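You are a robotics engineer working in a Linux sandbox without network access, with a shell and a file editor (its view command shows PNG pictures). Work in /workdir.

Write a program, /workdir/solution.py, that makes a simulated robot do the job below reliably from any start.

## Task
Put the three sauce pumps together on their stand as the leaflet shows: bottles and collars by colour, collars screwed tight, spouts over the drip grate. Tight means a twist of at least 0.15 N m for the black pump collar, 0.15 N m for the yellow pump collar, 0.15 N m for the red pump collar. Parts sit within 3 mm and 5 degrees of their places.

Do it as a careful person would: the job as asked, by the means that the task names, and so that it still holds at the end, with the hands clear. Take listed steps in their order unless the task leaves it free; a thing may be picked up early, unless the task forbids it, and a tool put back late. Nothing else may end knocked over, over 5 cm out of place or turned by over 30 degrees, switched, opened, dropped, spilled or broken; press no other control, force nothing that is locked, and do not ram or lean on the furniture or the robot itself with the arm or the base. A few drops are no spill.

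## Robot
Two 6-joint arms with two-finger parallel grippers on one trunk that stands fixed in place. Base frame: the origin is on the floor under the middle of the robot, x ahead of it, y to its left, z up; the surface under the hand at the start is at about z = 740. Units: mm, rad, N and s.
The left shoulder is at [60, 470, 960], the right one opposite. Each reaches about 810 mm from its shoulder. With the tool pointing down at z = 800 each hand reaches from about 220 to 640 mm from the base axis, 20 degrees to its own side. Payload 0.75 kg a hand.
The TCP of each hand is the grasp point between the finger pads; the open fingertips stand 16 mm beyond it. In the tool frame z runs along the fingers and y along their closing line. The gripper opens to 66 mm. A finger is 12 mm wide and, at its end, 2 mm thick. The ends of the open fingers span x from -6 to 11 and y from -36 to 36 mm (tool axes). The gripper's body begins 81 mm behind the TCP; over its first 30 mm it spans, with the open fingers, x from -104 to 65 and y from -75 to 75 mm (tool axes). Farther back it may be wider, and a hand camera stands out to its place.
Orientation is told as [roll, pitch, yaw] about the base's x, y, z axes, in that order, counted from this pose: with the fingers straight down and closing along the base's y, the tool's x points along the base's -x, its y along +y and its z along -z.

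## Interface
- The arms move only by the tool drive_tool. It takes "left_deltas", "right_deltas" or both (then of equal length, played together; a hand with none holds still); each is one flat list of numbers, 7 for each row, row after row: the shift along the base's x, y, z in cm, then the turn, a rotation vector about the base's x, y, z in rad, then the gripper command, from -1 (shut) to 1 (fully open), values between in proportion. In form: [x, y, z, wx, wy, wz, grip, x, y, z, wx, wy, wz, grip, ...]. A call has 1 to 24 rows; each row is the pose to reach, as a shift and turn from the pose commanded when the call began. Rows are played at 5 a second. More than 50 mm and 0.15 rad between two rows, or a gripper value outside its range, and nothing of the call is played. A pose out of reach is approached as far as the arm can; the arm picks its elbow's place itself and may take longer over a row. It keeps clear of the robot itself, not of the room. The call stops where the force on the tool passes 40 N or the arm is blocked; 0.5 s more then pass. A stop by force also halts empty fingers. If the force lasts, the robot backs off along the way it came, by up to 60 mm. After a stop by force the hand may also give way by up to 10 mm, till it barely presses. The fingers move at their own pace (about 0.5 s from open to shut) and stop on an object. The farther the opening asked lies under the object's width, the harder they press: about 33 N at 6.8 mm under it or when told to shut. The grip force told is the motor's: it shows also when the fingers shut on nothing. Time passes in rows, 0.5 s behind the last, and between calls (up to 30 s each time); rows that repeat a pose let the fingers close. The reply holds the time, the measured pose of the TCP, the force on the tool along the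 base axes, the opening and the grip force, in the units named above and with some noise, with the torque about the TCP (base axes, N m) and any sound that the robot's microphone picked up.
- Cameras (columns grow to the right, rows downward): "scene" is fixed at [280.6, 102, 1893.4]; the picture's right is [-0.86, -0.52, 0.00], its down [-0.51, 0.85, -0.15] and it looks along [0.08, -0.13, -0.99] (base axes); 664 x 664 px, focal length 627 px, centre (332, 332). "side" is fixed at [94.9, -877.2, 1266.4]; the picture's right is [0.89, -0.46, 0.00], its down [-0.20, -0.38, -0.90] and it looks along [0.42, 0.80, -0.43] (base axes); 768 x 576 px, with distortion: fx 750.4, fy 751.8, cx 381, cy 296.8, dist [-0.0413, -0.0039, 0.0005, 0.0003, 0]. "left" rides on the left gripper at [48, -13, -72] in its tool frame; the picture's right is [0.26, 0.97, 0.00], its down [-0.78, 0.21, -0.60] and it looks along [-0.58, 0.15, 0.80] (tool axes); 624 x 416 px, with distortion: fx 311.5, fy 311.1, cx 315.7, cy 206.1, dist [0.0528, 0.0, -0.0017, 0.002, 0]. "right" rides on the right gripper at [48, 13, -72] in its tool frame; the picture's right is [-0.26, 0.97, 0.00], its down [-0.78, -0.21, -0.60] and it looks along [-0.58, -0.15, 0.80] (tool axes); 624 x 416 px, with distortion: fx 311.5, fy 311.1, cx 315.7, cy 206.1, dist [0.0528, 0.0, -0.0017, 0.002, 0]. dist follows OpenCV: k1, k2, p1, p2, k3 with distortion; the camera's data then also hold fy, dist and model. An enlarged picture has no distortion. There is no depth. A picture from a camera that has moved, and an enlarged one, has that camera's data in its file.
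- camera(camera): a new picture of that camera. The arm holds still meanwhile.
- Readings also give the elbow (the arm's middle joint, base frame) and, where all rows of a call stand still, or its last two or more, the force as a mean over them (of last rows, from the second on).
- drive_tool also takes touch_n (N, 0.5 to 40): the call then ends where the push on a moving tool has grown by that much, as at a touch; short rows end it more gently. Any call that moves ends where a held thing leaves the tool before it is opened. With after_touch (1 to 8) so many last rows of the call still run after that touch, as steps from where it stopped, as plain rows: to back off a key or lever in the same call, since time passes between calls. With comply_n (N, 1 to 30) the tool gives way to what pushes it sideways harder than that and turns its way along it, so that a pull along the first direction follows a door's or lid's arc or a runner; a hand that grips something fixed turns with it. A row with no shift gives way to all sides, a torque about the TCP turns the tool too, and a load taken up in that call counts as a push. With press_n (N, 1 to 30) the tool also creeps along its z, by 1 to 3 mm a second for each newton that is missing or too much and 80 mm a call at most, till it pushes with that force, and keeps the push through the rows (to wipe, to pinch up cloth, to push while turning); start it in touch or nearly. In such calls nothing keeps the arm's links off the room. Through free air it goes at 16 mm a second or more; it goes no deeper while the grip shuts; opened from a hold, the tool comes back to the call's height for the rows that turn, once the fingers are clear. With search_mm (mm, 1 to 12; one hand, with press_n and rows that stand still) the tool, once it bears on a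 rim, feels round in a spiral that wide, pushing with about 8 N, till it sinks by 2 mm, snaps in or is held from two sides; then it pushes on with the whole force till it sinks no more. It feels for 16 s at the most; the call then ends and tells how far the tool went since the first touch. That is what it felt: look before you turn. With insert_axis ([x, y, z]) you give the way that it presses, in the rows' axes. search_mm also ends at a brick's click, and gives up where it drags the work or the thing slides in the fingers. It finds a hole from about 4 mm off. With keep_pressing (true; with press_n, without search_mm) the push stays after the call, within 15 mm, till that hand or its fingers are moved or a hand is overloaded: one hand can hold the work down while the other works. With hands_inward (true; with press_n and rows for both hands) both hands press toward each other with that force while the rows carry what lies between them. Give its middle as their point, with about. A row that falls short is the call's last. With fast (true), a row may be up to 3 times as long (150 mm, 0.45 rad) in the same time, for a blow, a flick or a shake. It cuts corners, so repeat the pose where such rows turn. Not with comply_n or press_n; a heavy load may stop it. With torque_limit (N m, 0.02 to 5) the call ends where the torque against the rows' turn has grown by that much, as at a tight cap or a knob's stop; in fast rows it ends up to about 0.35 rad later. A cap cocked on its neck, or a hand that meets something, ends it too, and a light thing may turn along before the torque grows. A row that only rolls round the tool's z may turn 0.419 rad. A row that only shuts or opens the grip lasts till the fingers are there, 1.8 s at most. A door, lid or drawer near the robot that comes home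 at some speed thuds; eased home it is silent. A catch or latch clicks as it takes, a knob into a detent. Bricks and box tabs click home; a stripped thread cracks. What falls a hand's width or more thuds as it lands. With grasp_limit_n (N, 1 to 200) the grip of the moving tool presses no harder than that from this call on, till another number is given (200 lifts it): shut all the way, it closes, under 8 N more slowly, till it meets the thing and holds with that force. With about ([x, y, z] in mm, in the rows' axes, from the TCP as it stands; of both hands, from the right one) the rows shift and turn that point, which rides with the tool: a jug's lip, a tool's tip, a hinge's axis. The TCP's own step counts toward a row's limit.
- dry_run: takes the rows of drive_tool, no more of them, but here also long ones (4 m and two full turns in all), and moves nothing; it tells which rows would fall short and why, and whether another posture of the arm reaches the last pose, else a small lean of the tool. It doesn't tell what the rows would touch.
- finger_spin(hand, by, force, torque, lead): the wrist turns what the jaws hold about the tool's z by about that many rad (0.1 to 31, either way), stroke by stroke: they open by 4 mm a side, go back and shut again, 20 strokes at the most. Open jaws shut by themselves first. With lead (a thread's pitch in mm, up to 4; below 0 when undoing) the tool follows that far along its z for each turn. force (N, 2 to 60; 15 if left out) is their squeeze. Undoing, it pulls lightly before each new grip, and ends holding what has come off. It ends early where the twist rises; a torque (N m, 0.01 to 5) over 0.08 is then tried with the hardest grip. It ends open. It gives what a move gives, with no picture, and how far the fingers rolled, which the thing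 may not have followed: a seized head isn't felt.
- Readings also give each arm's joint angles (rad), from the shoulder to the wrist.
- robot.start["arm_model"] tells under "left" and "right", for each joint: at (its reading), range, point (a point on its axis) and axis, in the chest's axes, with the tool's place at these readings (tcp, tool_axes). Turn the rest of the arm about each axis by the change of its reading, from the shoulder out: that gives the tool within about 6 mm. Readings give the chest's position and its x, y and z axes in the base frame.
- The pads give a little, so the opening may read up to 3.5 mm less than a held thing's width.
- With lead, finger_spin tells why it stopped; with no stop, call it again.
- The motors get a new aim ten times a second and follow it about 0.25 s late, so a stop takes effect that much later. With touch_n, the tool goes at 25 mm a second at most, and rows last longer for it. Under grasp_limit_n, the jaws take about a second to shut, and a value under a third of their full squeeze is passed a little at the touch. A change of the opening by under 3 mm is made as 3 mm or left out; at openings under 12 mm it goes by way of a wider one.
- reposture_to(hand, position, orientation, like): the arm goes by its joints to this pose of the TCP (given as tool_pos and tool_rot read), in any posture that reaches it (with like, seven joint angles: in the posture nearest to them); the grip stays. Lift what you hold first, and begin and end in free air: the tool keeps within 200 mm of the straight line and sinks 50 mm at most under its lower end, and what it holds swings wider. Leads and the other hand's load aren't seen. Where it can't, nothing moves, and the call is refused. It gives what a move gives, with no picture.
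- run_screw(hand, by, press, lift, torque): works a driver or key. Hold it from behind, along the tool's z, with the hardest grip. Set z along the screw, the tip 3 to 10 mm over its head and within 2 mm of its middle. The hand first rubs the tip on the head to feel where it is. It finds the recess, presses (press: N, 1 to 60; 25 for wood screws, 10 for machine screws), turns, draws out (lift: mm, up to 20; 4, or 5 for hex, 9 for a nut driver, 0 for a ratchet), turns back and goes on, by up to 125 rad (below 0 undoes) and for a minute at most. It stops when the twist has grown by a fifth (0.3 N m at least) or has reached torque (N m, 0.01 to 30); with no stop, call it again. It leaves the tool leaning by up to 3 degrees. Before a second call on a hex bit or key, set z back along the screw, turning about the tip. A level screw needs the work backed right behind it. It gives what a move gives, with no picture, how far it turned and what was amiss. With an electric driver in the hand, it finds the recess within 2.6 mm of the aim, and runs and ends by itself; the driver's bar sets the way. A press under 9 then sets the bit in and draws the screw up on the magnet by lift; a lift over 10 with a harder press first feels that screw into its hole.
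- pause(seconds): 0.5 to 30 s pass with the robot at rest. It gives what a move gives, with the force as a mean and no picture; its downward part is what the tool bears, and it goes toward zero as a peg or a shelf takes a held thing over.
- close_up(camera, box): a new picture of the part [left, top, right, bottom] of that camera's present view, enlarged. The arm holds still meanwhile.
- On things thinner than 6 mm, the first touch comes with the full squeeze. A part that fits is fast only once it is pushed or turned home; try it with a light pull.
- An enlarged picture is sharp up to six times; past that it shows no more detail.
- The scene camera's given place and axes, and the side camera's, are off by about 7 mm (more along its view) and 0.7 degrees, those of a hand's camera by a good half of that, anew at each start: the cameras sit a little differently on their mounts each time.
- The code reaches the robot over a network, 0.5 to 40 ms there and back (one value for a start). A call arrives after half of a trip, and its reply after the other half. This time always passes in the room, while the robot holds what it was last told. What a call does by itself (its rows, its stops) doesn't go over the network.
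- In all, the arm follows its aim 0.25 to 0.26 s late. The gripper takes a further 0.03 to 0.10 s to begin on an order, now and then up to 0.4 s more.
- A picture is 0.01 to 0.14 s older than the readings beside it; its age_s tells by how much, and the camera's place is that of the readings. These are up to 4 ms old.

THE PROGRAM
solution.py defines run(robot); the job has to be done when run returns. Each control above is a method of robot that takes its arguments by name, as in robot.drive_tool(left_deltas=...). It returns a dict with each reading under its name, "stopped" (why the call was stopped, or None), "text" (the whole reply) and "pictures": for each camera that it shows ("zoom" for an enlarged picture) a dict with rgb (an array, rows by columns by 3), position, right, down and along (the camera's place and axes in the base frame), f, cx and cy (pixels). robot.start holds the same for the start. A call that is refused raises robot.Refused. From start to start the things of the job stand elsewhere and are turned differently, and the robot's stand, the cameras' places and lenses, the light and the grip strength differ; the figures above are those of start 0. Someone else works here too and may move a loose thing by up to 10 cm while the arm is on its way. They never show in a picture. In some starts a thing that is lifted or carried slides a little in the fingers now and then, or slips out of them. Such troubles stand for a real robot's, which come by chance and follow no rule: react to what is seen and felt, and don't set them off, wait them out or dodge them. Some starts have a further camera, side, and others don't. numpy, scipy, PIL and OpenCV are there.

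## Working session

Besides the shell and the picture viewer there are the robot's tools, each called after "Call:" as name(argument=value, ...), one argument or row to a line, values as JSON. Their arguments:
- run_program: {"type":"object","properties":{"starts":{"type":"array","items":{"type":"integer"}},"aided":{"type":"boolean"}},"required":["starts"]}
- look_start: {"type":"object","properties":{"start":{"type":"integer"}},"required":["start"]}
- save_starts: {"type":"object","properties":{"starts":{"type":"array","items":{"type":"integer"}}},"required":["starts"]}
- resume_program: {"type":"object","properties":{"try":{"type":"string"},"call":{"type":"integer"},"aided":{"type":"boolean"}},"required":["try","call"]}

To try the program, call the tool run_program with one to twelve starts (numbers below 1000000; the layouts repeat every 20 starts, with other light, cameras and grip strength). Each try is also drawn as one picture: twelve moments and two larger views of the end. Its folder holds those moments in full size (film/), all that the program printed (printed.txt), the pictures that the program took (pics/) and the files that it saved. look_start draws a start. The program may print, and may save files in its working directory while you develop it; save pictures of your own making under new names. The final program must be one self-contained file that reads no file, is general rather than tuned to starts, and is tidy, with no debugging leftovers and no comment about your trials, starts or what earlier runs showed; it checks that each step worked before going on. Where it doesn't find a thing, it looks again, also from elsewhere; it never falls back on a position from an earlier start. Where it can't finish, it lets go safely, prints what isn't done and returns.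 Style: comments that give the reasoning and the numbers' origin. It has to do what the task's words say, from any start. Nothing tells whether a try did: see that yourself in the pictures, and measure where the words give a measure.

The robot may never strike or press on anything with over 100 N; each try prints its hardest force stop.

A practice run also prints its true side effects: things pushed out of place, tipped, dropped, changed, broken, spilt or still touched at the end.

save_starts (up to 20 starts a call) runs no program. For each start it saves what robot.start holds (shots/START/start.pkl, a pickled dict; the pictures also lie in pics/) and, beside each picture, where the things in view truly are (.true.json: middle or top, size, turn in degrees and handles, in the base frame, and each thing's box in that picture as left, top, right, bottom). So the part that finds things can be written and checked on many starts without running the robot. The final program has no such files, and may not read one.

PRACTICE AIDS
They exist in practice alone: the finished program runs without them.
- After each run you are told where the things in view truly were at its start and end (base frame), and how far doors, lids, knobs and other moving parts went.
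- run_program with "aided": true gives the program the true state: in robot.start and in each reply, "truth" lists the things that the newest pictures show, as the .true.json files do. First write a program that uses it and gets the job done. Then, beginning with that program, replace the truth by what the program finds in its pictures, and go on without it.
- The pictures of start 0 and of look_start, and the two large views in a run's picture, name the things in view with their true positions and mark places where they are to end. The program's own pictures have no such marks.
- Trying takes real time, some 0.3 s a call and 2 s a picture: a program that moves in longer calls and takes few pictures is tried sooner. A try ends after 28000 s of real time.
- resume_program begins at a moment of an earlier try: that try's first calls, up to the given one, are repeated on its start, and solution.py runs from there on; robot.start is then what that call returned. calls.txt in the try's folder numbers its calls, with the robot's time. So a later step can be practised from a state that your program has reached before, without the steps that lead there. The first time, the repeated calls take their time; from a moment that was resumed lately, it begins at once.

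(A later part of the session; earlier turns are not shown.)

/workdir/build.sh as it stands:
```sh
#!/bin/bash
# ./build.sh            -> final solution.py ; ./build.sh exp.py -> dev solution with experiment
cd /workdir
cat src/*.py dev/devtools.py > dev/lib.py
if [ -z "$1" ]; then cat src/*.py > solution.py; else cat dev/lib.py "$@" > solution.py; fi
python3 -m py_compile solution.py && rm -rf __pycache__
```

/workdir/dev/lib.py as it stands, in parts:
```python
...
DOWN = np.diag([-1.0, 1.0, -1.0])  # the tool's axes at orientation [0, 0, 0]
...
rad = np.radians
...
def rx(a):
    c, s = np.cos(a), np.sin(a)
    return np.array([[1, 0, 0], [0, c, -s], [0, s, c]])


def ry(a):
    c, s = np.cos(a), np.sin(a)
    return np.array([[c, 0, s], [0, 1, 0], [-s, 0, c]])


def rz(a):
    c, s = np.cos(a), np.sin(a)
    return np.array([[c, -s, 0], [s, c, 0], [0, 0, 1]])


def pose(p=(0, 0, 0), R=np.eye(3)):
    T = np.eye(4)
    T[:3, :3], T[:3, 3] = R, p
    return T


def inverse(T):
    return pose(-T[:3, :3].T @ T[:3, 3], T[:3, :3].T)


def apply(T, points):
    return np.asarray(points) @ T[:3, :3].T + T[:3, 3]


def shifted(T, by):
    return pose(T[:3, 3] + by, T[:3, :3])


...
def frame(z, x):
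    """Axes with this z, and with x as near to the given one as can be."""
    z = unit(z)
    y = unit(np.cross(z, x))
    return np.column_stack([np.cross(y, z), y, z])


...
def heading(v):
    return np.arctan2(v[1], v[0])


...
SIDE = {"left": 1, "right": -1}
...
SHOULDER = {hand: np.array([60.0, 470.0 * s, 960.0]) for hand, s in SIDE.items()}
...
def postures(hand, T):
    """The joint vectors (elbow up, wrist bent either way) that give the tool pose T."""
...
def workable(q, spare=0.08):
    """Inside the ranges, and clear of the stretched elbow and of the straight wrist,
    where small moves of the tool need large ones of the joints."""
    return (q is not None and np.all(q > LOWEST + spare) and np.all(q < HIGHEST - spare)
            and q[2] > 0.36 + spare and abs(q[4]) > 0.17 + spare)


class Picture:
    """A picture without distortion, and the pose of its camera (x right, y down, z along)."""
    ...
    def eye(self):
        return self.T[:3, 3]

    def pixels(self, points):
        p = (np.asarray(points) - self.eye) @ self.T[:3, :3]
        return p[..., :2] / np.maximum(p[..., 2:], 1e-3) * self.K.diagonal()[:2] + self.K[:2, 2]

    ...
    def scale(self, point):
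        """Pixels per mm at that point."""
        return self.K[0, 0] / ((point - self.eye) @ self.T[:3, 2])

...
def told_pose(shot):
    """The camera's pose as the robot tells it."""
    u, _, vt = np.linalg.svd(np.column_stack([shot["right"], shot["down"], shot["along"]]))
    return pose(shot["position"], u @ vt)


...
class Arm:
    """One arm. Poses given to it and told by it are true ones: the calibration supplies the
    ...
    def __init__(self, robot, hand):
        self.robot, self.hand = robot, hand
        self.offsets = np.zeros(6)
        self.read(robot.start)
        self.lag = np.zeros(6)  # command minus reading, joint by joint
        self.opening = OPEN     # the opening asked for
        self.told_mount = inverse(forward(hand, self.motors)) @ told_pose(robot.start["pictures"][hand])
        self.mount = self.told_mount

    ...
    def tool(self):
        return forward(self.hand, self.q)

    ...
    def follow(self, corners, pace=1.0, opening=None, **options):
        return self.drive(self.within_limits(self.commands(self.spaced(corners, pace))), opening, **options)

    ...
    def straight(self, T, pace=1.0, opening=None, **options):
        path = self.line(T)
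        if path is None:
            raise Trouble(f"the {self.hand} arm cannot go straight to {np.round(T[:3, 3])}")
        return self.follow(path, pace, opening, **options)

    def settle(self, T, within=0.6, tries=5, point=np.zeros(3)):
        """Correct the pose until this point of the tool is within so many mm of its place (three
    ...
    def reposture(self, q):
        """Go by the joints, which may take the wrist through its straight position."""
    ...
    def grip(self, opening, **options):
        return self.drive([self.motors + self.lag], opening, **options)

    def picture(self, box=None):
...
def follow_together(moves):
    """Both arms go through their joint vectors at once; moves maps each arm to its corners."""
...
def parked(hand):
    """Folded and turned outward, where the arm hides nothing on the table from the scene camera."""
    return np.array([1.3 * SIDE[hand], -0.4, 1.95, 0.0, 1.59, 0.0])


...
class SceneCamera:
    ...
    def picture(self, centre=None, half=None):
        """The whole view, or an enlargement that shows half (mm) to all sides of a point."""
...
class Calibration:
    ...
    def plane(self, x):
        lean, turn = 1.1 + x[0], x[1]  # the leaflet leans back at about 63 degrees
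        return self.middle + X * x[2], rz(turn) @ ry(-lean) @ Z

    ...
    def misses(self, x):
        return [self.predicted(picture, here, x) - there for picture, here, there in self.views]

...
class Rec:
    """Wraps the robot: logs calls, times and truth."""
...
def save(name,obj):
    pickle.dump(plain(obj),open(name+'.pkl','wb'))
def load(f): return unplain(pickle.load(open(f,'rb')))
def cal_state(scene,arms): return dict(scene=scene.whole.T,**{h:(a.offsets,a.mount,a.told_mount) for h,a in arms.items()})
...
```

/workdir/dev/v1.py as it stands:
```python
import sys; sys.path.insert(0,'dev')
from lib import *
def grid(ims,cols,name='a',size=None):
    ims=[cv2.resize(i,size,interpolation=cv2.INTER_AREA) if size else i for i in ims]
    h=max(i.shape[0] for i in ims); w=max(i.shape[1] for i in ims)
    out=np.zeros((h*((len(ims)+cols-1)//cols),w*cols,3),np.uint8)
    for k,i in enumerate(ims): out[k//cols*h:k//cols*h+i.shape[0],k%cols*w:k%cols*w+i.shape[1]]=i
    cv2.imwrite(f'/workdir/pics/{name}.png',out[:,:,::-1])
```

View /workdir/start0/pics/000_scene.png

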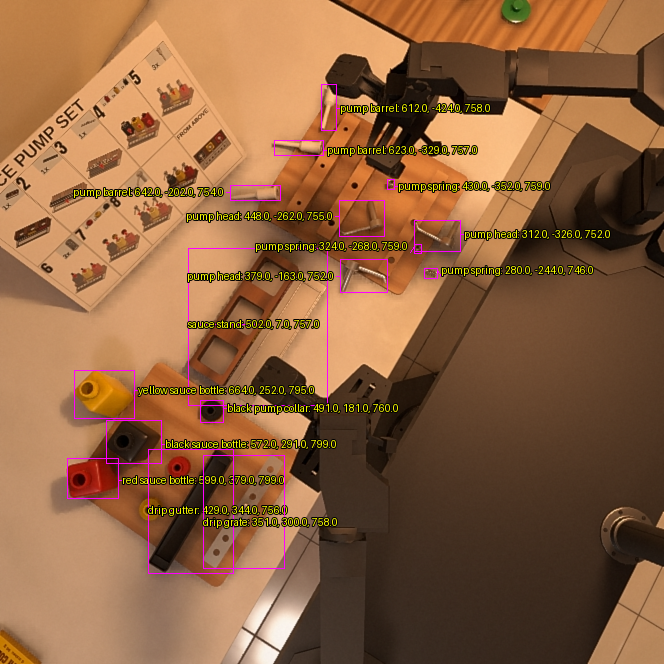

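View /workdir/start0/pics/000_side.png

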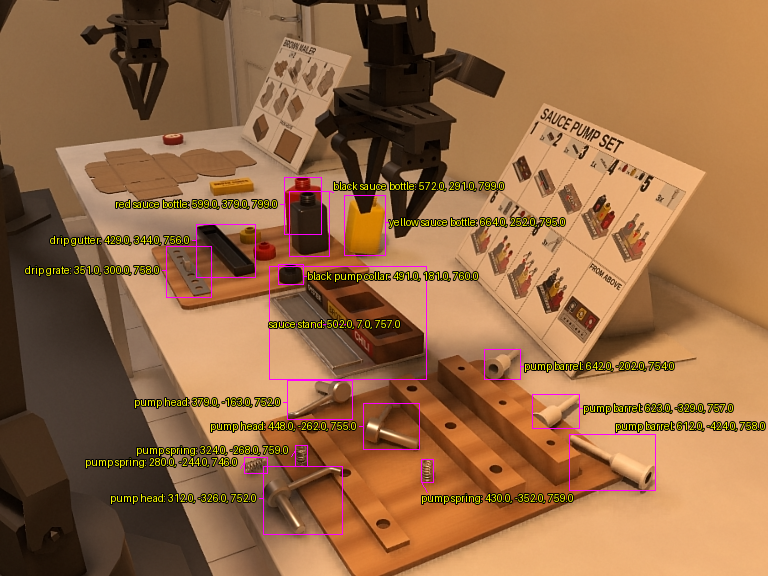

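```bash
cd /workdir; ls pics runs; cat shots/13/pics/*scene*.true.json | python3 -c "
import json,sys
d=json.load(sys.stdin)
for t in (d if isinstance(d,list) else d.get('things',d)): print(t)
" | cut -c1-400
```

```text
pics:
a.png
b.png
c.png
m0.png
m1.png
m2.png
m3.png
m4.png

runs:
001_start0
003_start0
004_start8
004_start9
005_start3
006_start0
006_start13
007_start5
008_start5
009_start0
009_start13
009_start6
010_start13
{'name': 'sauce stand', 'centre': [531.0, 98.0, 757.0], 'size': [260.0, 134.0, 34.0], 'yaw': -92.0, 'tilt': 0, 'foot_top_z': [740.0, 774.0], 'box': [193, 262, 327, 410]}
{'name': 'black sauce bottle', 'centre': [701.0, 349.0, 795.0], 'size': [55.0, 55.0, 102.0], 'yaw': 72.0, 'tilt': 10, 'foot_top_z': [739.0, 851.0], 'box': [74, 348, 127, 404]}
{'name': 'pump barrel', 'centre': [625.0, -129.0, 794.0], 'size': [27.0, 27.0, 93.0], 'yaw': 164.0, 'tilt': 0, 'foot_top_z': [748.0, 841.0], 'box': [297, 191, 312, 220]}
{'name': 'pump spring', 'centre': [416.0, -86.0, 759.0], 'size': [12.0, 12.0, 22.0], 'yaw': -179.0, 'tilt': 0, 'foot_top_z': [748.0, 770.0]}
{'name': 'pump head', 'centre': [537.0, -276.0, 759.0], 'size': [26.0, 85.0, 60.0], 'yaw': 61.0, 'tilt': 34, 'foot_top_z': [710.0, 809.0], 'box': [376, 176, 401, 213]}
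{'name': 'yellow sauce bottle', 'centre': [659.0, 192.0, 767.0], 'size': [55.0, 55.0, 102.0], 'yaw': -95.0, 'tilt': 90, 'foot_top_z': [740.0, 795.0], 'box': [148, 303, 206, 361]}
{'name': 'pump barrel', 'centre': [671.0, -122.0, 752.0], 'size': [27.0, 27.0, 93.0], 'yaw': 86.0, 'tilt': 90, 'foot_top_z': [734.0, 770.0], 'box': [263, 193, 302, 226]}
{'name': 'pump spring', 'centre': [360.0, -284.0, 759.0], 'size': [12.0, 12.0, 22.0], 'yaw': -145.0, 'tilt': 0, 'foot_top_z': [748.0, 770.0], 'box': [461, 234, 468, 244]}
{'name': 'pump head', 'centre': [459.0, -237.0, 755.0], 'size': [26.0, 85.0, 60.0], 'yaw': 1.0, 'tilt': 81, 'foot_top_z': [732.0, 777.0], 'box': [384, 215, 426, 247]}
{'name': 'red sauce bottle', 'centre': [615.0, 504.0, 799.0], 'size': [55.0, 55.0, 102.0], 'yaw': -27.0, 'tilt': 0, 'foot_top_z': [748.0, 850.0], 'box': [45, 448, 97, 499]}
{'name': 'pump barrel', 'centre': [709.0, -269.0, 749.0], 'size': [27.0, 27.0, 93.0], 'yaw': 5.0, 'tilt': 86, 'foot_top_z': [728.0, 770.0], 'box': [298, 138, 332, 174]}
{'name': 'pump spring', 'centre': [453.0, -170.0, 759.0], 'size': [12.0, 12.0, 22.0], 'yaw': 160.0, 'tilt': 0, 'foot_top_z': [748.0, 770.0], 'box': [387, 249, 394, 259]}
{'name': 'pump head', 'centre': [373.0, -213.0, 753.0], 'size': [26.0, 85.0, 60.0], 'yaw': -74.0, 'tilt': 89, 'foot_top_z': [729.0, 777.0], 'box': [426, 241, 459, 286]}
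{'name': 'drip gutter', 'centre': [456.0, 441.0, 756.0], 'size': [222.0, 36.0, 17.0], 'yaw': 93.0, 'tilt': 0, 'foot_top_z': [748.0, 765.0], 'box': [120, 448, 220, 570]}
{'name': 'drip grate', 'centre': [393.0, 390.0, 758.0], 'size': [214.0, 28.0, 21.0], 'yaw': -90.0, 'tilt': 0, 'foot_top_z': [748.0, 769.0], 'box': [172, 454, 267, 564]}
{'name': 'black pump collar', 'centre': [519.0, 328.0, 760.0], 'size': [38.0, 38.0, 24.0], 'yaw': 30.0, 'tilt': 0, 'foot_top_z': [748.0, 772.0], 'box': [177, 422, 201, 445]}
```

```bash
cd /workdir; cat > dev/an7.py <<'E'
from v1 import *
d=load('runs/010_start13/data.pkl')
out=d['out']
for k in out: print(k,[ (p.rgb.shape, round(p.K[0,0])) for p in out[k]])
grid([p.rgb for p in out['stand'][2:]]+[out['stand'][1].rgb],2,'a',(624,416))
d0=load('runs/009_start0/data.pkl'); print(d0.keys(), type(d0['leaflet']))
E
PYTHONPATH=dev python3 dev/an7.py
```

```text
Traceback (most recent call last):
  File "/workdir/dev/an7.py", line 1, in <module>
    from v1 import *
  File "/workdir/dev/v1.py", line 2, in <module>
    from lib import *
  File "/workdir/dev/lib.py", line 3, in <module>
    import cv2
ModuleNotFoundError: No module named 'cv2'
```

View /workdir/pics/a.png

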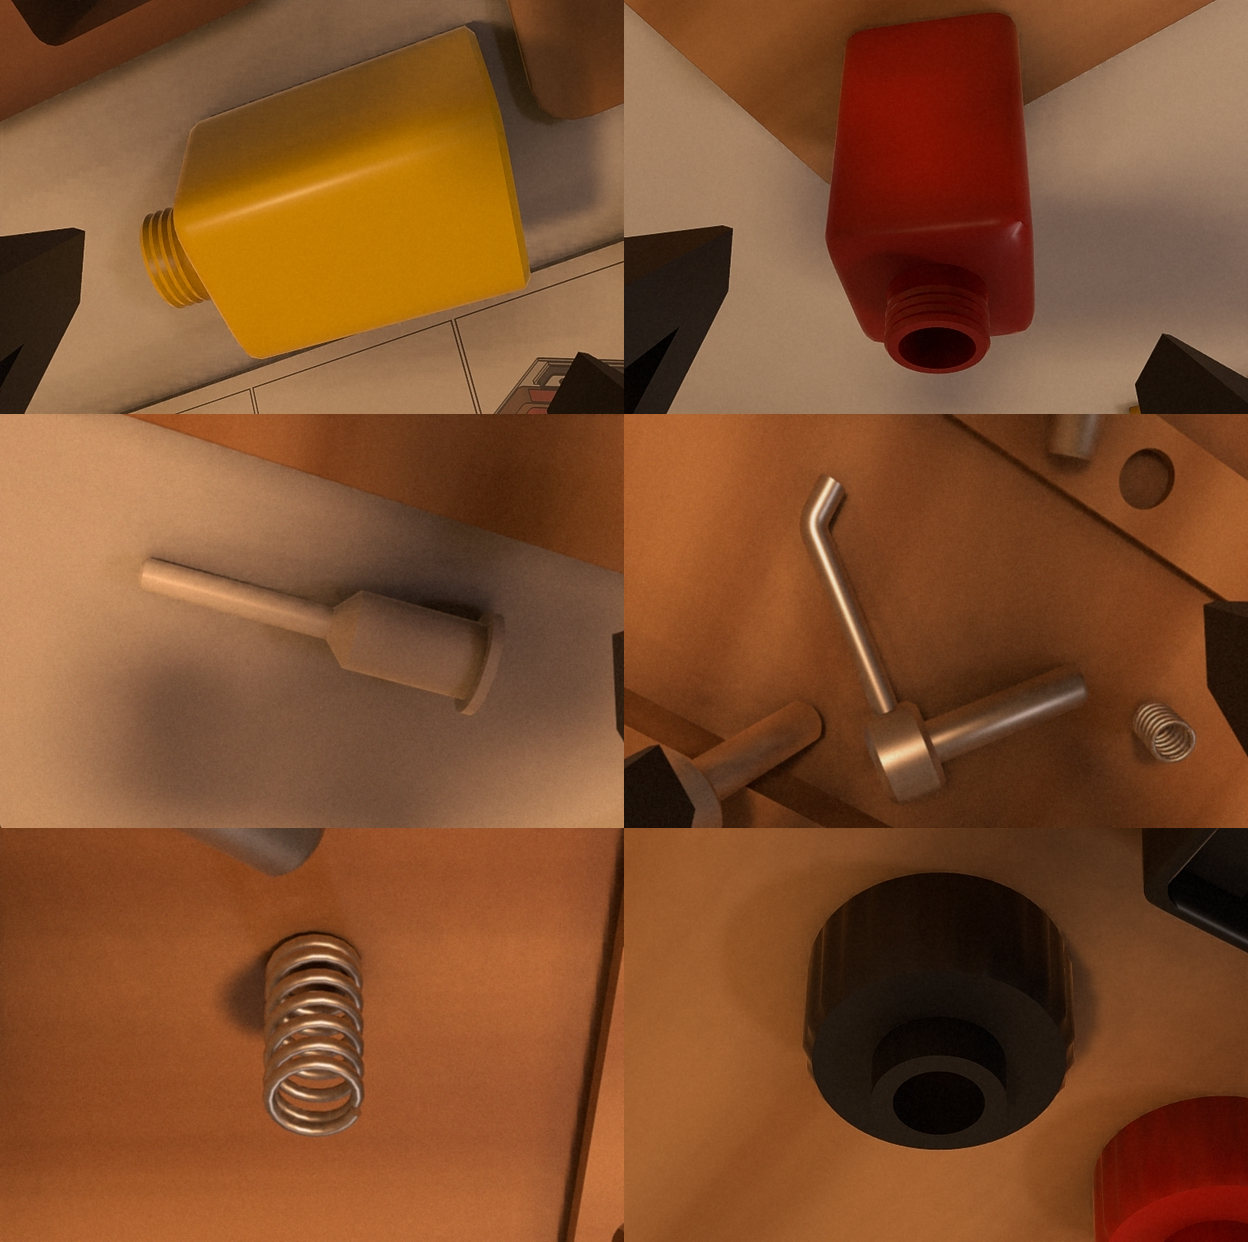

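```bash
cd /workdir; python3 dev/an7.py
```

```text
stand [((664, 664, 3), 3510), ((576, 768, 3), 2503), ((414, 624, 3), 439), ((414, 624, 3), 468), ((414, 624, 3), 472)]
ybot [((664, 664, 3), 4984), ((576, 768, 3), 3796), ((414, 624, 3), 765), ((414, 624, 3), 867), ((414, 624, 3), 871)]
kbot [((664, 664, 3), 4984), ((576, 768, 3), 3796), ((414, 624, 3), 615), ((414, 624, 3), 666), ((414, 624, 3), 665)]
rbot [((664, 664, 3), 4989), ((576, 768, 3), 3796), ((414, 624, 3), 613), ((414, 624, 3), 666), ((414, 624, 3), 667)]
barrel [((664, 664, 3), 4984), ((576, 768, 3), 3776), ((414, 624, 3), 620), ((414, 624, 3), 682), ((414, 624, 3), 685)]
barrel2 [((664, 664, 3), 4984), ((576, 768, 3), 3701), ((414, 624, 3), 848), ((414, 624, 3), 942), ((414, 624, 3), 893)]
head [((664, 664, 3), 4984), ((576, 768, 3), 3741), ((414, 624, 3), 734), ((414, 624, 3), 894), ((414, 624, 3), 893)]
spring [((664, 664, 3), 4984), ((576, 768, 3), 3791), ((414, 624, 3), 1583), ((414, 624, 3), 1835), ((414, 624, 3), 1849)]
kcol [((664, 664, 3), 4984), ((576, 768, 3), 3796), ((414, 624, 3), 1516), ((414, 624, 3), 1839), ((414, 624, 3), 1842)]
gutter [((664, 664, 3), 3872), ((576, 768, 3), 3789), ((414, 624, 3), 470), ((414, 624, 3), 564), ((414, 624, 3), 570)]
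grate [((664, 664, 3), 3870), ((576, 768, 3), 3610), ((414, 624, 3), 472), ((414, 624, 3), 562), ((414, 624, 3), 568)]
rack [((664, 664, 3), 2794), ((576, 768, 3), 1341), ((414, 624, 3), 441), ((414, 624, 3), 445), ((414, 624, 3), 443)]
dict_keys(['cal', 'pics', 'hand', 'leaflet']) <class 'numpy.ndarray'>
```

View /workdir/pics/a.png

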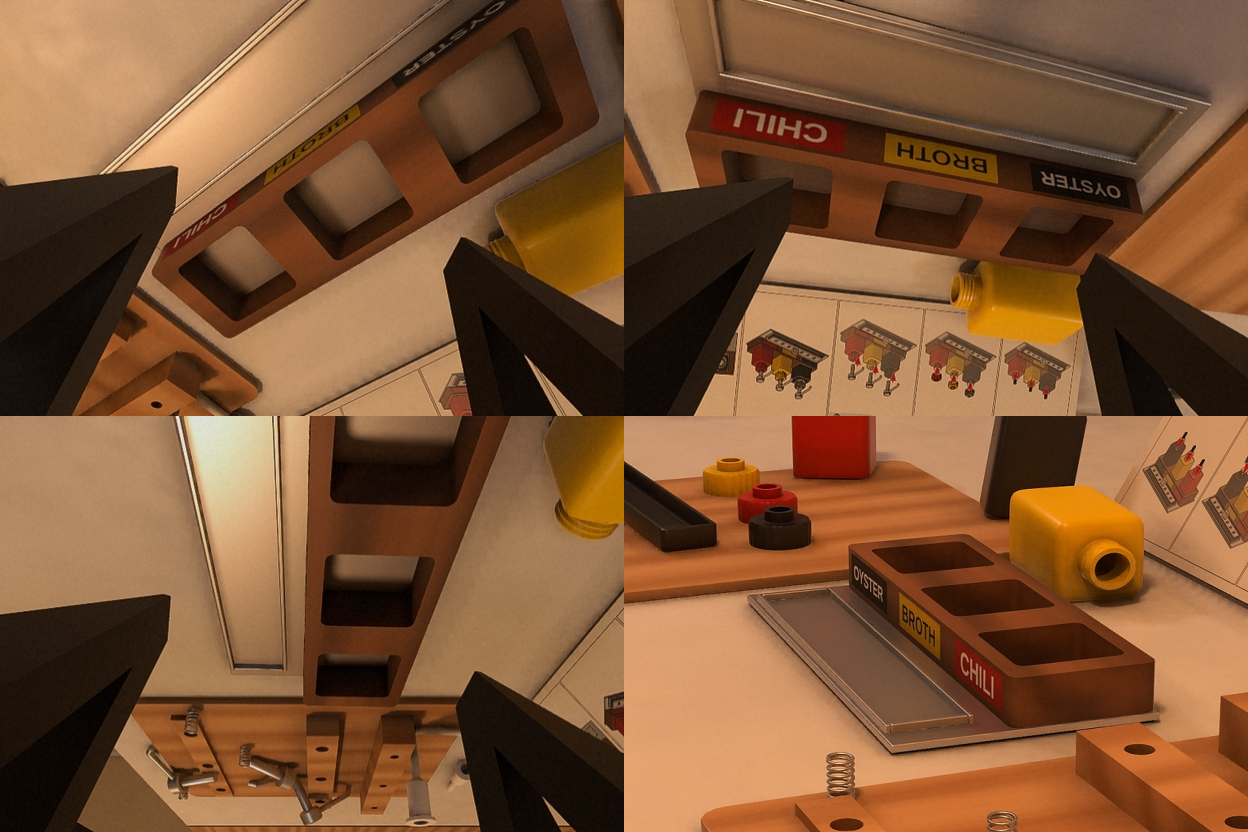

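```bash
cd /workdir; cat > dev/e4.py <<'E'
def run(robot):
    robot=Rec(robot)
    tr=[t for t in robot.start['truth'] if t['name']=='sauce stand'][0]; print(tr)
    arms={h:Arm(robot,h) for h in SIDE}; scene=SceneCamera(robot)
    for h,a in arms.items(): a.reposture(parked(h))
    c=Calibration(scene,arms); c.run()
    follow_together({a:[parked(h)] for h,a in arms.items()})
    S=pose([*tr['centre'][:2],740],rz(rad(tr['yaw'])))
    a=arms['left']
    p=apply(S,[-41,26,26])
    R=rx(0)@ry(-.75)@DOWN
    T=pose(p,S[:3,:3]@rz(np.pi/2)@R)
    q=postures('left',shifted(T,Z*80)); print(q)
    a.follow([q[0]],opening=45); a.picture()
    a.straight(shifted(T,Z*30)); a.settle(shifted(T,Z*30)); a.picture()
    a.straight(T,pace=.4); a.picture(); a.grip(0); a.grip(0); a.picture(); print('w',a.width,a.lag)
    a.straight(shifted(T,[-130,0,0]),pace=.3); a.picture(); scene.picture(); print('w',a.width,a.lag,a.tool[:3,3])
    a.straight(shifted(T,[-130,0,40]),pace=.3); a.picture(); robot.camera(camera='side'); print('w',a.width,a.lag,a.tool[:3,3])
    print([t for t in robot.truth if t['name']=='sauce stand'])
    a.straight(shifted(T,[-130,0,0]),pace=.3); a.grip(45)
    a.straight(shifted(T,[-130,0,100]))
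    a.follow([parked('left')]); scene.picture()
E
./build.sh dev/e4.py
```

```text
(no output)
```

Call:
run_program(
  starts=[0],
  aided=true,
)

```text
start 0: the program ran to its end; ended at 81 s after 54 calls; force stops 1, the hardest at 40 N; side effects: none; picture: runs/011_start0/film.png
truly, at the start (base frame, mm): sauce stand middle [502.0, 7.0, 757.0], turned -91.0 degrees; black sauce bottle middle [572.0, 291.0, 799.0], turned -92.0 degrees; pump barrel middle [642.0, -202.0, 754.0], turned -56.0 degrees; pump spring middle [430.0, -352.0, 759.0], turned -127.0 degrees; pump head middle [379.0, -163.0, 752.0], turned -61.0 degrees; yellow sauce bottle middle [664.0, 252.0, 795.0], turned -102.0 degrees; pump barrel middle [623.0, -329.0, 757.0], turned -71.0 degrees; pump spring middle [280.0, -244.0, 746.0], turned -83.0 degrees; pump head middle [312.0, -326.0, 752.0], turned 69.0 degrees; red sauce bottle middle [599.0, 379.0, 799.0], turned 132.0 degrees; pump barrel middle [612.0, -424.0, 758.0], turned 17.0 degrees; pump spring middle [324.0, -268.0, 759.0], turned -80.0 degrees; pump head middle [448.0, -262.0, 755.0], turned 173.0 degrees; drip gutter middle [429.0, 344.0, 756.0], turned 91.0 degrees; drip grate middle [351.0, 300.0, 758.0], turned -92.0 degrees; black pump collar middle [491.0, 181.0, 760.0], turned -15.0 degrees
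truly, at the end (base frame, mm): sauce stand middle [372.0, 6.0, 757.0], turned -90.0 degrees; black sauce bottle middle [572.0, 291.0, 799.0], turned -92.0 degrees; pump barrel middle [642.0, -202.0, 754.0], turned -56.0 degrees; pump spring middle [430.0, -352.0, 759.0], turned -127.0 degrees; pump head middle [379.0, -163.0, 752.0], turned -61.0 degrees; yellow sauce bottle middle [664.0, 252.0, 795.0], turned -102.0 degrees; pump barrel middle [623.0, -329.0, 757.0], turned -71.0 degrees; pump spring middle [280.0, -244.0, 746.0], turned -83.0 degrees; pump head middle [312.0, -326.0, 752.0], turned 69.0 degrees; red sauce bottle middle [599.0, 379.0, 799.0], turned 132.0 degrees; pump barrel middle [612.0, -424.0, 758.0], turned 17.0 degrees; pump spring middle [324.0, -268.0, 759.0], turned -80.0 degrees; pump head middle [448.0, -262.0, 755.0], turned 173.0 degrees; drip gutter middle [429.0, 344.0, 756.0], turned 91.0 degrees; drip grate middle [351.0, 300.0, 758.0], turned -92.0 degrees; black pump collar middle [491.0, 181.0, 760.0], turned -15.0 degrees
{'name': 'sauce stand', 'centre': [502.0, 7.0, 757.0], 'size': [260.0, 134.0, 34.0], 'yaw': -91.0, 'tilt': 0, 'foot_top_z': [740.0, 774.0]}
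[array([-0.9 ,  0.84,  1.16,  0.83,  0.8 , -1.37]), array([-0.9 ,  0.84,  1.16, -2.32, -0.8 ,  1.77])]
w 28.9 [-0.01  0.   -0.01 -0.   -0.01 -0.01]
w 28.9 [-0.02 -0.04  0.   -0.01 -0.    0.  ] [411.63  55.04 770.4 ]
w 28.9 [-0.  0. -0.  0.  0. -0.] [397.22  61.32 771.05]
[{'name': 'sauce stand', 'centre': [368.0, 15.0, 757.0], 'size': [260.0, 134.0, 34.0], 'yaw': -87.0, 'tilt': 0, 'foot_top_z': [740.0, 774.0]}]
```

View /workdir/runs/011_start0/film.png

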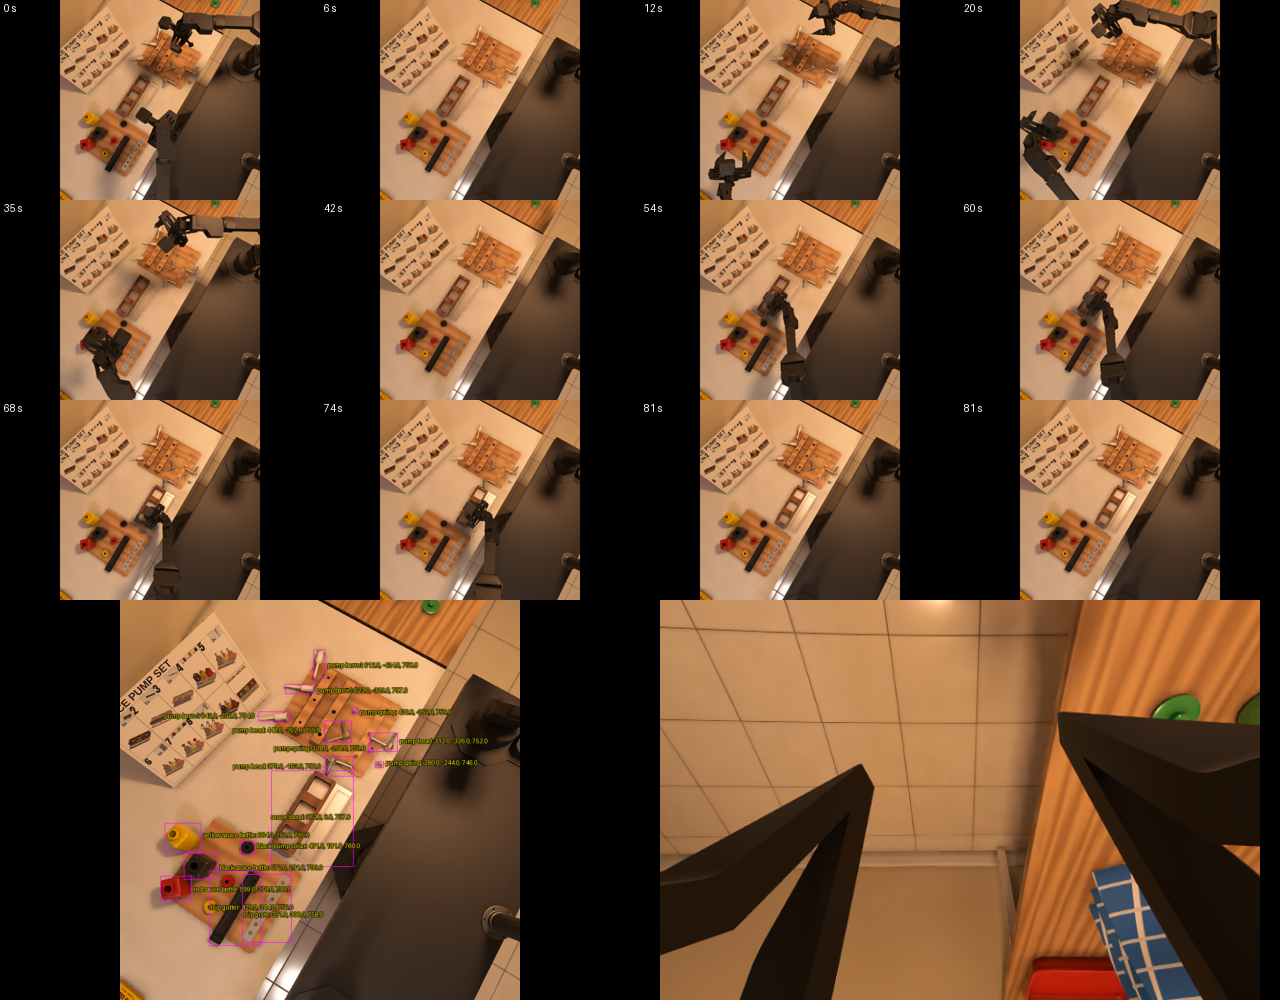

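```bash
cd /workdir; tail -24 runs/011_start0/trace.txt | cut -c1-420; ls runs/011_start0/pics | tail -20
```

```text
#31 t52.1 drive_tool {'left_deltas': 4} l:[521.5, 40.3, 789.6] F[-6.3, 8.6, 5.1] w44.9  []
#32 t54.0 drive_tool {'left_deltas': 7} l:[522.5, 39.1, 791.8] F[0.8, -2.2, 2.9] w44.9  []
#33 t56.0 drive_tool {'left_deltas': 7} l:[524.2, 39.1, 794.7] F[1.3, -2.5, 3.4] w44.9  []
#34 t57.9 drive_tool {'left_deltas': 7} l:[522.6, 38.3, 795.2] F[-2.0, 1.9, 2.6] w44.9  []
#35 t59.8 drive_tool {'left_deltas': 7} l:[523.7, 39.2, 796.7] F[-1.1, 0.5, 2.9] w44.9  []
#36 t61.8 drive_tool {'left_deltas': 7} l:[523.8, 37.7, 796.8] F[1.2, -1.3, 3.1] w44.9  []
#37 t61.8 camera {'camera': 'left'}   
#38 t63.3 drive_tool {'left_deltas': 5} l:[526.5, 36.2, 770.6] F[-6.6, 9.4, 9.5] w44.9  []
#39 t63.3 camera {'camera': 'left'}   
#40 t64.3 drive_tool {'left_deltas': 1} l:[529.2, 40.2, 770.0] F[-11.9, 17.9, 10.5] w28.9  []
#41 t65.0 drive_tool {'left_deltas': 1} l:[529.2, 40.2, 770.0] F[-12.0, 16.6, 9.9] w28.9  []
#42 t65.0 camera {'camera': 'left'}   
#43 t68.4 drive_tool {'left_deltas': 14} l:[405.5, 46.6, 769.2] F[17.0, -11.7, -8.8] w28.9  []
#44 t68.4 camera {'camera': 'left'}   
#45 t68.4 camera {'camera': 'scene'}   
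#46 t70.3 drive_tool {'left_deltas': 6} l:[391.8, 53.1, 769.7] F[0.4, -0.8, 0.1] w28.9 stopped in row 6 (left hand): the force on the tool passed its limit at 40 N (the readings are from after the stop); the commanded pose is now the measured one ['stops so far: 1, the hardest at 40 N', 'stopped in row 6 (left hand): the force on the tool passed its limit at 40 N (the readings are from after the stop); the commanded 
#47 t70.3 camera {'camera': 'left'}   
#48 t70.3 camera {'camera': 'side'}   
#49 t71.9 drive_tool {'left_deltas': 5} l:[396.8, 44.2, 769.8] F[-11.1, 23.6, 9.4] w28.9  ['stops so far: 1, the hardest at 40 N']
#50 t72.8 drive_tool {'left_deltas': 1} l:[395.2, 36.0, 773.1] F[-4.5, 11.7, 5.5] w45.2  ['stops so far: 1, the hardest at 40 N']
#51 t74.3 drive_tool {'left_deltas': 5} l:[394.9, 32.8, 876.8] F[0.8, 0.6, -7.2] w44.9  ['stops so far: 1, the hardest at 40 N']
#52 t79.7 drive_tool {'left_deltas': 24} l:[240.2, 713.1, 1055.4] F[8.5, 8.0, 2.5] w44.9  ['stops so far: 1, the hardest at 40 N']
#53 t81.0 drive_tool {'left_deltas': 4} l:[127.1, 696.4, 1075.7] F[4.3, 10.3, 3.6] w44.9  ['stops so far: 1, the hardest at 40 N']
#54 t81.0 camera {'camera': 'scene'}   
030_right.json
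030_right.png
037_left.json
037_left.png
046_left.json
046_left.png
048_left.json
048_left.png
052_left.json
052_left.png
054_left.json
054_left.png
055_scene.json
055_scene.png
057_left.json
057_left.png
058_side.json
058_side.png
066_scene.json
066_scene.png
```

```bash
cd /workdir
cat > dev/an8.py <<'E'
from v1 import *
import json,glob
ims=[]
for n in range(20):
    s=pickle.load(open(f'shots/{n}/start.pkl','rb')); sh=s['pictures']['scene']; P=Picture(sh,told_pose(sh))
    k=2.4
    u,v=np.meshgrid(np.arange(480),np.arange(250))
    W=np.stack([830-v*k,600-u*k,0*u+748.],-1)
    m=P.pixels(W).astype(np.float32)
    im=cv2.remap(P.rgb,m[...,0],m[...,1],cv2.INTER_CUBIC)
    for s_ in (1,-1): cv2.circle(im,(int((600-470*s_)/k),int((830-60)/k)),int(585/k),(0,255,255),1)
    cv2.putText(im,str(n),(3,20),0,.7,(255,255,255),2)
    ims.append(im)
grid(ims[:12],3,'a'); grid(ims[12:],3,'b')
E
python3 dev/an8.py
```

```text
(no output)
```

View /workdir/pics/a.png

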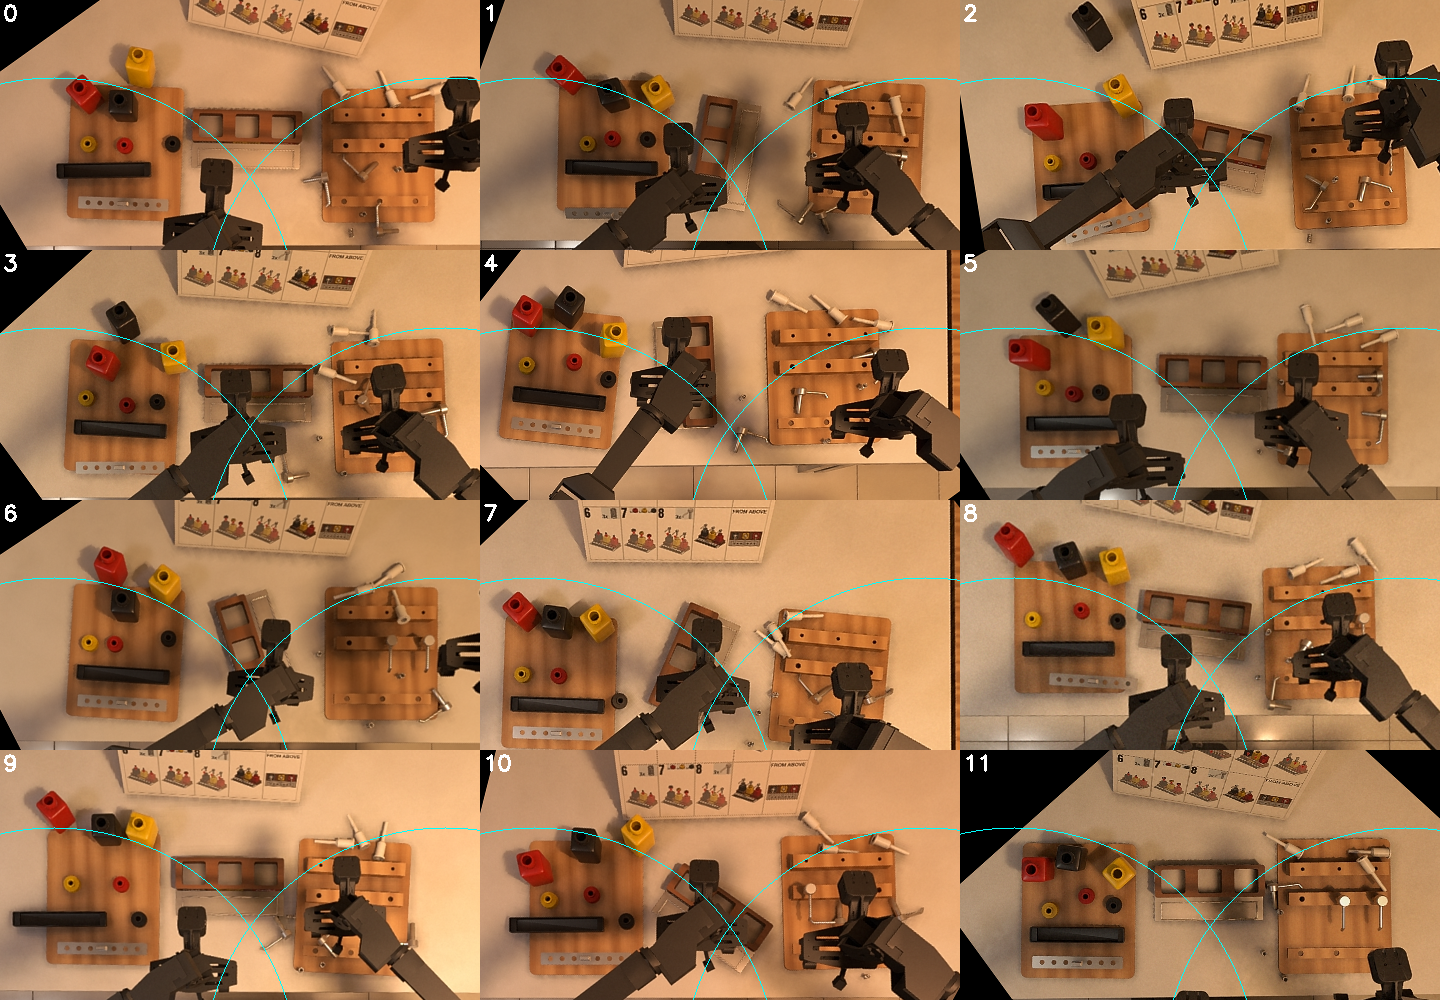

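View /workdir/pics/b.png

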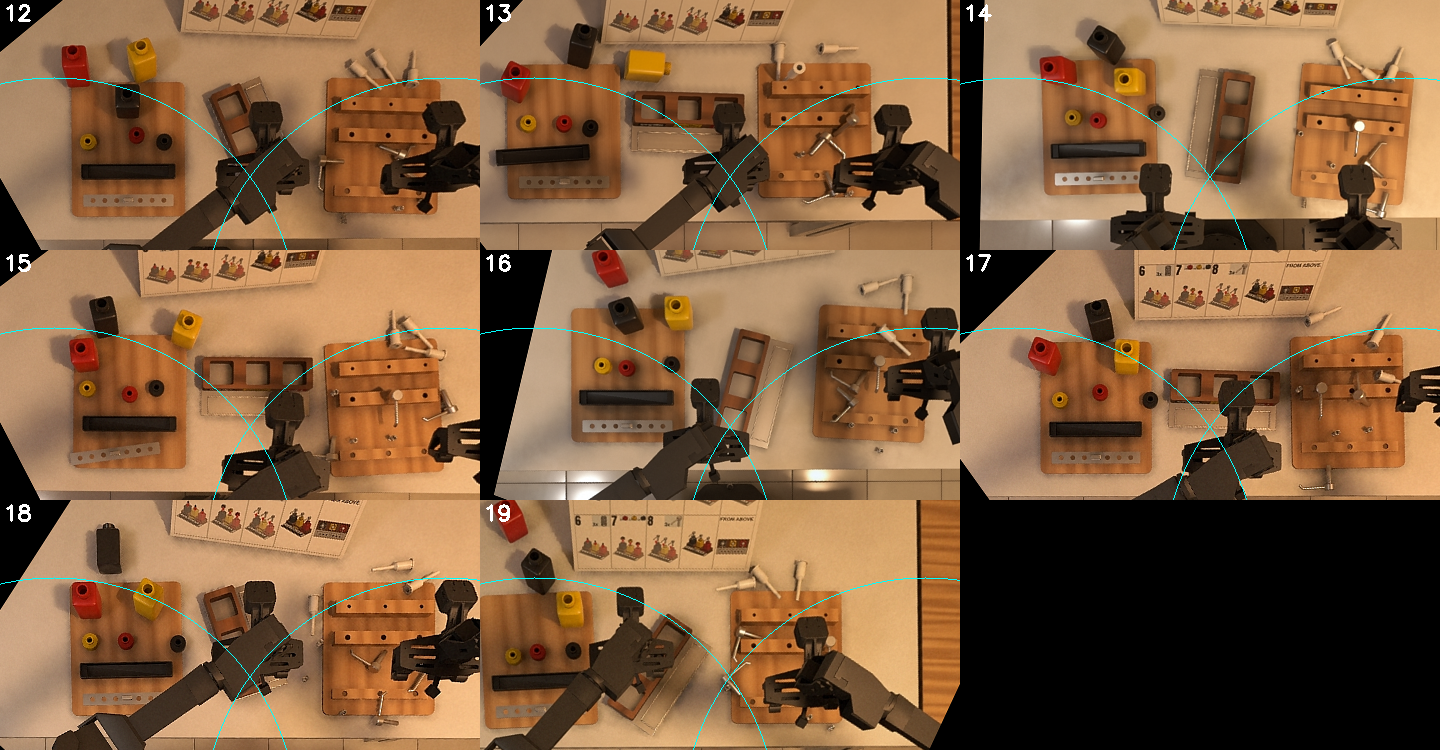

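```bash
cd /workdir; cat > dev/an9.py <<'E'
from v1 import *
import json
for n in range(20):
    s=pickle.load(open(f'shots/{n}/start.pkl','rb')); sh=s['pictures']['scene']; P=Picture(sh,told_pose(sh))
    c=P.pixels([[250,600,745],[250,-540,745],[800,-540,745],[800,600,745]])
    print(n,P.size,round(P.K[0,0]),P.eye.round(),round(P.scale(np.array([500,0,745.])),2),c.round().astype(int).tolist())
E
python3 dev/an9.py; ls runs/009_start0/pics | head -60 | tr '\n' ' '; cat runs/009_start0/pics/*zoom.json | head -c 700
```

```text
0 [664 664] 627 [ 281.  102. 1893.] 0.54 [[197, 692], [516, 150], [275, 17], [-64, 520]]
1 [664 664] 547 [ 305.   37. 1840.] 0.49 [[75, 578], [600, 324], [474, 100], [-22, 319]]
2 [664 664] 544 [ 117.  -74. 1802.] 0.48 [[-29, 481], [571, 448], [521, 204], [15, 227]]
3 [664 664] 621 [ 295.  123. 1835.] 0.56 [[179, 710], [561, 174], [325, 20], [-73, 500]]
4 [664 664] 877 [ 133.  437. 2134.] 0.58 [[197, 697], [661, 201], [431, 30], [-35, 442]]
5 [664 664] 584 [ 283. -191. 1866.] 0.51 [[-25, 222], [487, 511], [615, 259], [121, -2]]
6 [664 664] 576 [ 254.  140. 1862.] 0.5 [[215, 685], [481, 155], [252, 49], [-45, 535]]
7 [664 664] 555 [ 236.  170. 1849.] 0.49 [[185, 599], [533, 150], [329, 7], [-28, 416]]
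8 [664 664] 587 [ 253.   80. 1915.] 0.49 [[66, 467], [644, 405], [593, 148], [60, 201]]
9 [664 664] 767 [ 218.   31. 2238.] 0.51 [[39, 417], [629, 438], [623, 165], [63, 147]]
10 [664 664] 621 [ 221.  126. 1862.] 0.54 [[64, 582], [661, 339], [529, 97], [-15, 293]]
11 [664 664] 694 [ 595.  117. 1829.] 0.64 [[723, 524], [182, 71], [-56, 300], [493, 831]]
12 [664 664] 597 [ 248.  278. 1821.] 0.52 [[229, 717], [525, 171], [299, 65], [-42, 534]]
13 [664 664] 831 [  72.  499. 2162.] 0.53 [[204, 663], [584, 183], [366, 49], [-31, 453]]
14 [664 664] 635 [ 498.  -77. 1905.] 0.55 [[687, 223], [70, 221], [65, 525], [694, 523]]
15 [664 664] 574 [ 275.  243. 1827.] 0.51 [[245, 715], [510, 173], [286, 76], [-25, 550]]
16 [664 664] 628 [ 329.  -31. 1848.] 0.57 [[-20, 666], [621, 419], [495, 151], [-90, 351]]
17 [664 664] 610 [ 189.  196. 1872.] 0.52 [[158, 694], [516, 188], [301, 59], [-78, 492]]
18 [664 664] 589 [ 140.  195. 1837.] 0.51 [[107, 659], [555, 236], [370, 79], [-68, 417]]
19 [664 664] 758 [  41.  233. 2120.] 0.52 [[97, 535], [689, 353], [576, 116], [42, 260]]
000_left.json 000_left.png 000_right.json 000_right.png 000_scene.json 000_scene.png 000_side.json 000_side.png 004_scene.json 004_scene.png 005_zoom.json 005_zoom.png 009_left.json 009_left.png 010_right.json 010_right.png 012_left.json 012_left.png 013_right.json 013_right.png 016_left.json 016_left.png 017_right.json 017_right.png 019_left.json 019_left.png 020_right.json 020_right.png 023_left.json 023_left.png 024_right.json 024_right.png 026_right.json 026_right.png 029_left.json 029_left.png 030_right.json 030_right.png 034_scene.json 034_scene.png 035_zoom.json 035_zoom.png 036_zoom.json 036_zoom.png 037_zoom.json 037_zoom.png 038_zoom.json 038_zoom.png 039_zoom.json 039_zoom.png 040_zoom.json 040_zoom.png 042_left.json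 042_left.png 043_right.json 043_right.png 046_left.json 046_left.png 047_right.json 047_right.png {"position": [280.6, 102.0, 1893.4], "right": [-0.8571, -0.5151, 0.0], "down": [-0.5091, 0.8471, -0.1524], "along": [0.0785, -0.1307, -0.9883], "f": 1476.1, "cx": 782.0, "cy": 728.1, "age_s": 0.04}{"position": [280.6, 102.0, 1893.4], "right": [-0.8571, -0.5151, 0.0], "down": [-0.5091, 0.8471, -0.1524], "along": [0.0785, -0.1307, -0.9883], "f": 2234.8, "cx": 589.8, "cy": 383.4, "age_s": 0.095}{"position": [280.6, 102.0, 1893.4], "right": [-0.8571, -0.5151, 0.0], "down": [-0.5091, 0.8471, -0.1524], "along": [0.0785, -0.1307, -0.9883], "f": 1907.9, "cx": 698.7, "cy": -207.3, "age_s": 0.058}{"position": [280.6, 102.0, 1893.4], "right": [-0.8571, -0.5151, 0.0], "down": [-0.5091, 0.8471, -0.1524],
```

```bash
cd /workdir; cat > dev/e5.py <<'E'
def run(robot):
    robot=Rec(robot)
    arms={h:Arm(robot,h) for h in SIDE}; scene=SceneCamera(robot)
    for h,a in arms.items(): a.reposture(parked(h))
    c=Calibration(scene,arms); c.run()
    print('cal',len(c.views),[round(float(np.sqrt((m**2).mean())),2) for m in c.misses(c.x)])
    follow_together({a:[parked(h)] for h,a in arms.items()})
    whole=scene.picture(); truth=robot.truth
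    tiles=[]
    for j in range(4):
        for i in range(4):
            tiles.append(Picture(robot.close_up(camera='scene',box=[166*i,166*j,166*i+166,166*j+166])['pictures']['zoom'],whole.T))
    def box(P,p,half):
        r=max(half*P.scale(p),P.size[1]/12); u=P.pixels(p); r=np.array([r*P.size[0]/P.size[1],r]); r=np.minimum(r,P.size/2)
        u=np.clip(u,r,P.size-r); return [float(v) for v in np.r_[u-r,u+r]]
    rng=np.random.default_rng(int(whole.eye[0]*100)%1000)
    out=[]
    for t in sorted(truth,key=lambda t:t['centre'][1]):
        p=np.array(t['centre']); half=max(t['size'])*.5+20; half=min(half,110)
        a=arms['left' if p[1]>0 or 'stand' in t['name'] else 'right']; az0=heading(p-SHOULDER[a.hand]); daz=rng.uniform(-.7,.7)
        if a.hand=='left' and abs(arms['right'].q[0])<1.2: arms['right'].follow([parked('right')])
        for tl in np.arange(rng.uniform(.2,.7),1.2,.1):
            d=rz(az0+daz)@ry(-tl)@-Z; done=False
            for dist in np.arange(max(170,2.2*half),500,15):
                T=pose(p-d*dist,frame(d,rz(az0+daz)@Y)@rx(-.3))@inverse(a.mount)
                if T[2,3]>(900 if a.hand=='left' else 880) and T[0,3]<650: done=True; break
            q=postures(a.hand,T)
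            if done and q and workable(q[0]): break
        else: continue
        a.follow([q[0]])
        P=Picture(robot.start['pictures'][a.hand],a.tool@a.mount)
        out.append((t,a.picture(box(P,p,half)),robot.truth))
    follow_together({a:[parked(h)] for h,a in arms.items()})
    scene.picture()
    save('data',dict(cal=cal_state(scene,arms),whole=whole,tiles=tiles,truth=truth,truth_end=robot.truth,out=out,plane=c.plane(c.x),leaflet=c.print))
E
./build.sh dev/e5.py; df -h . | tail -1
```

```text
/dev/vda        252G  1.9G   80G   3% /
```

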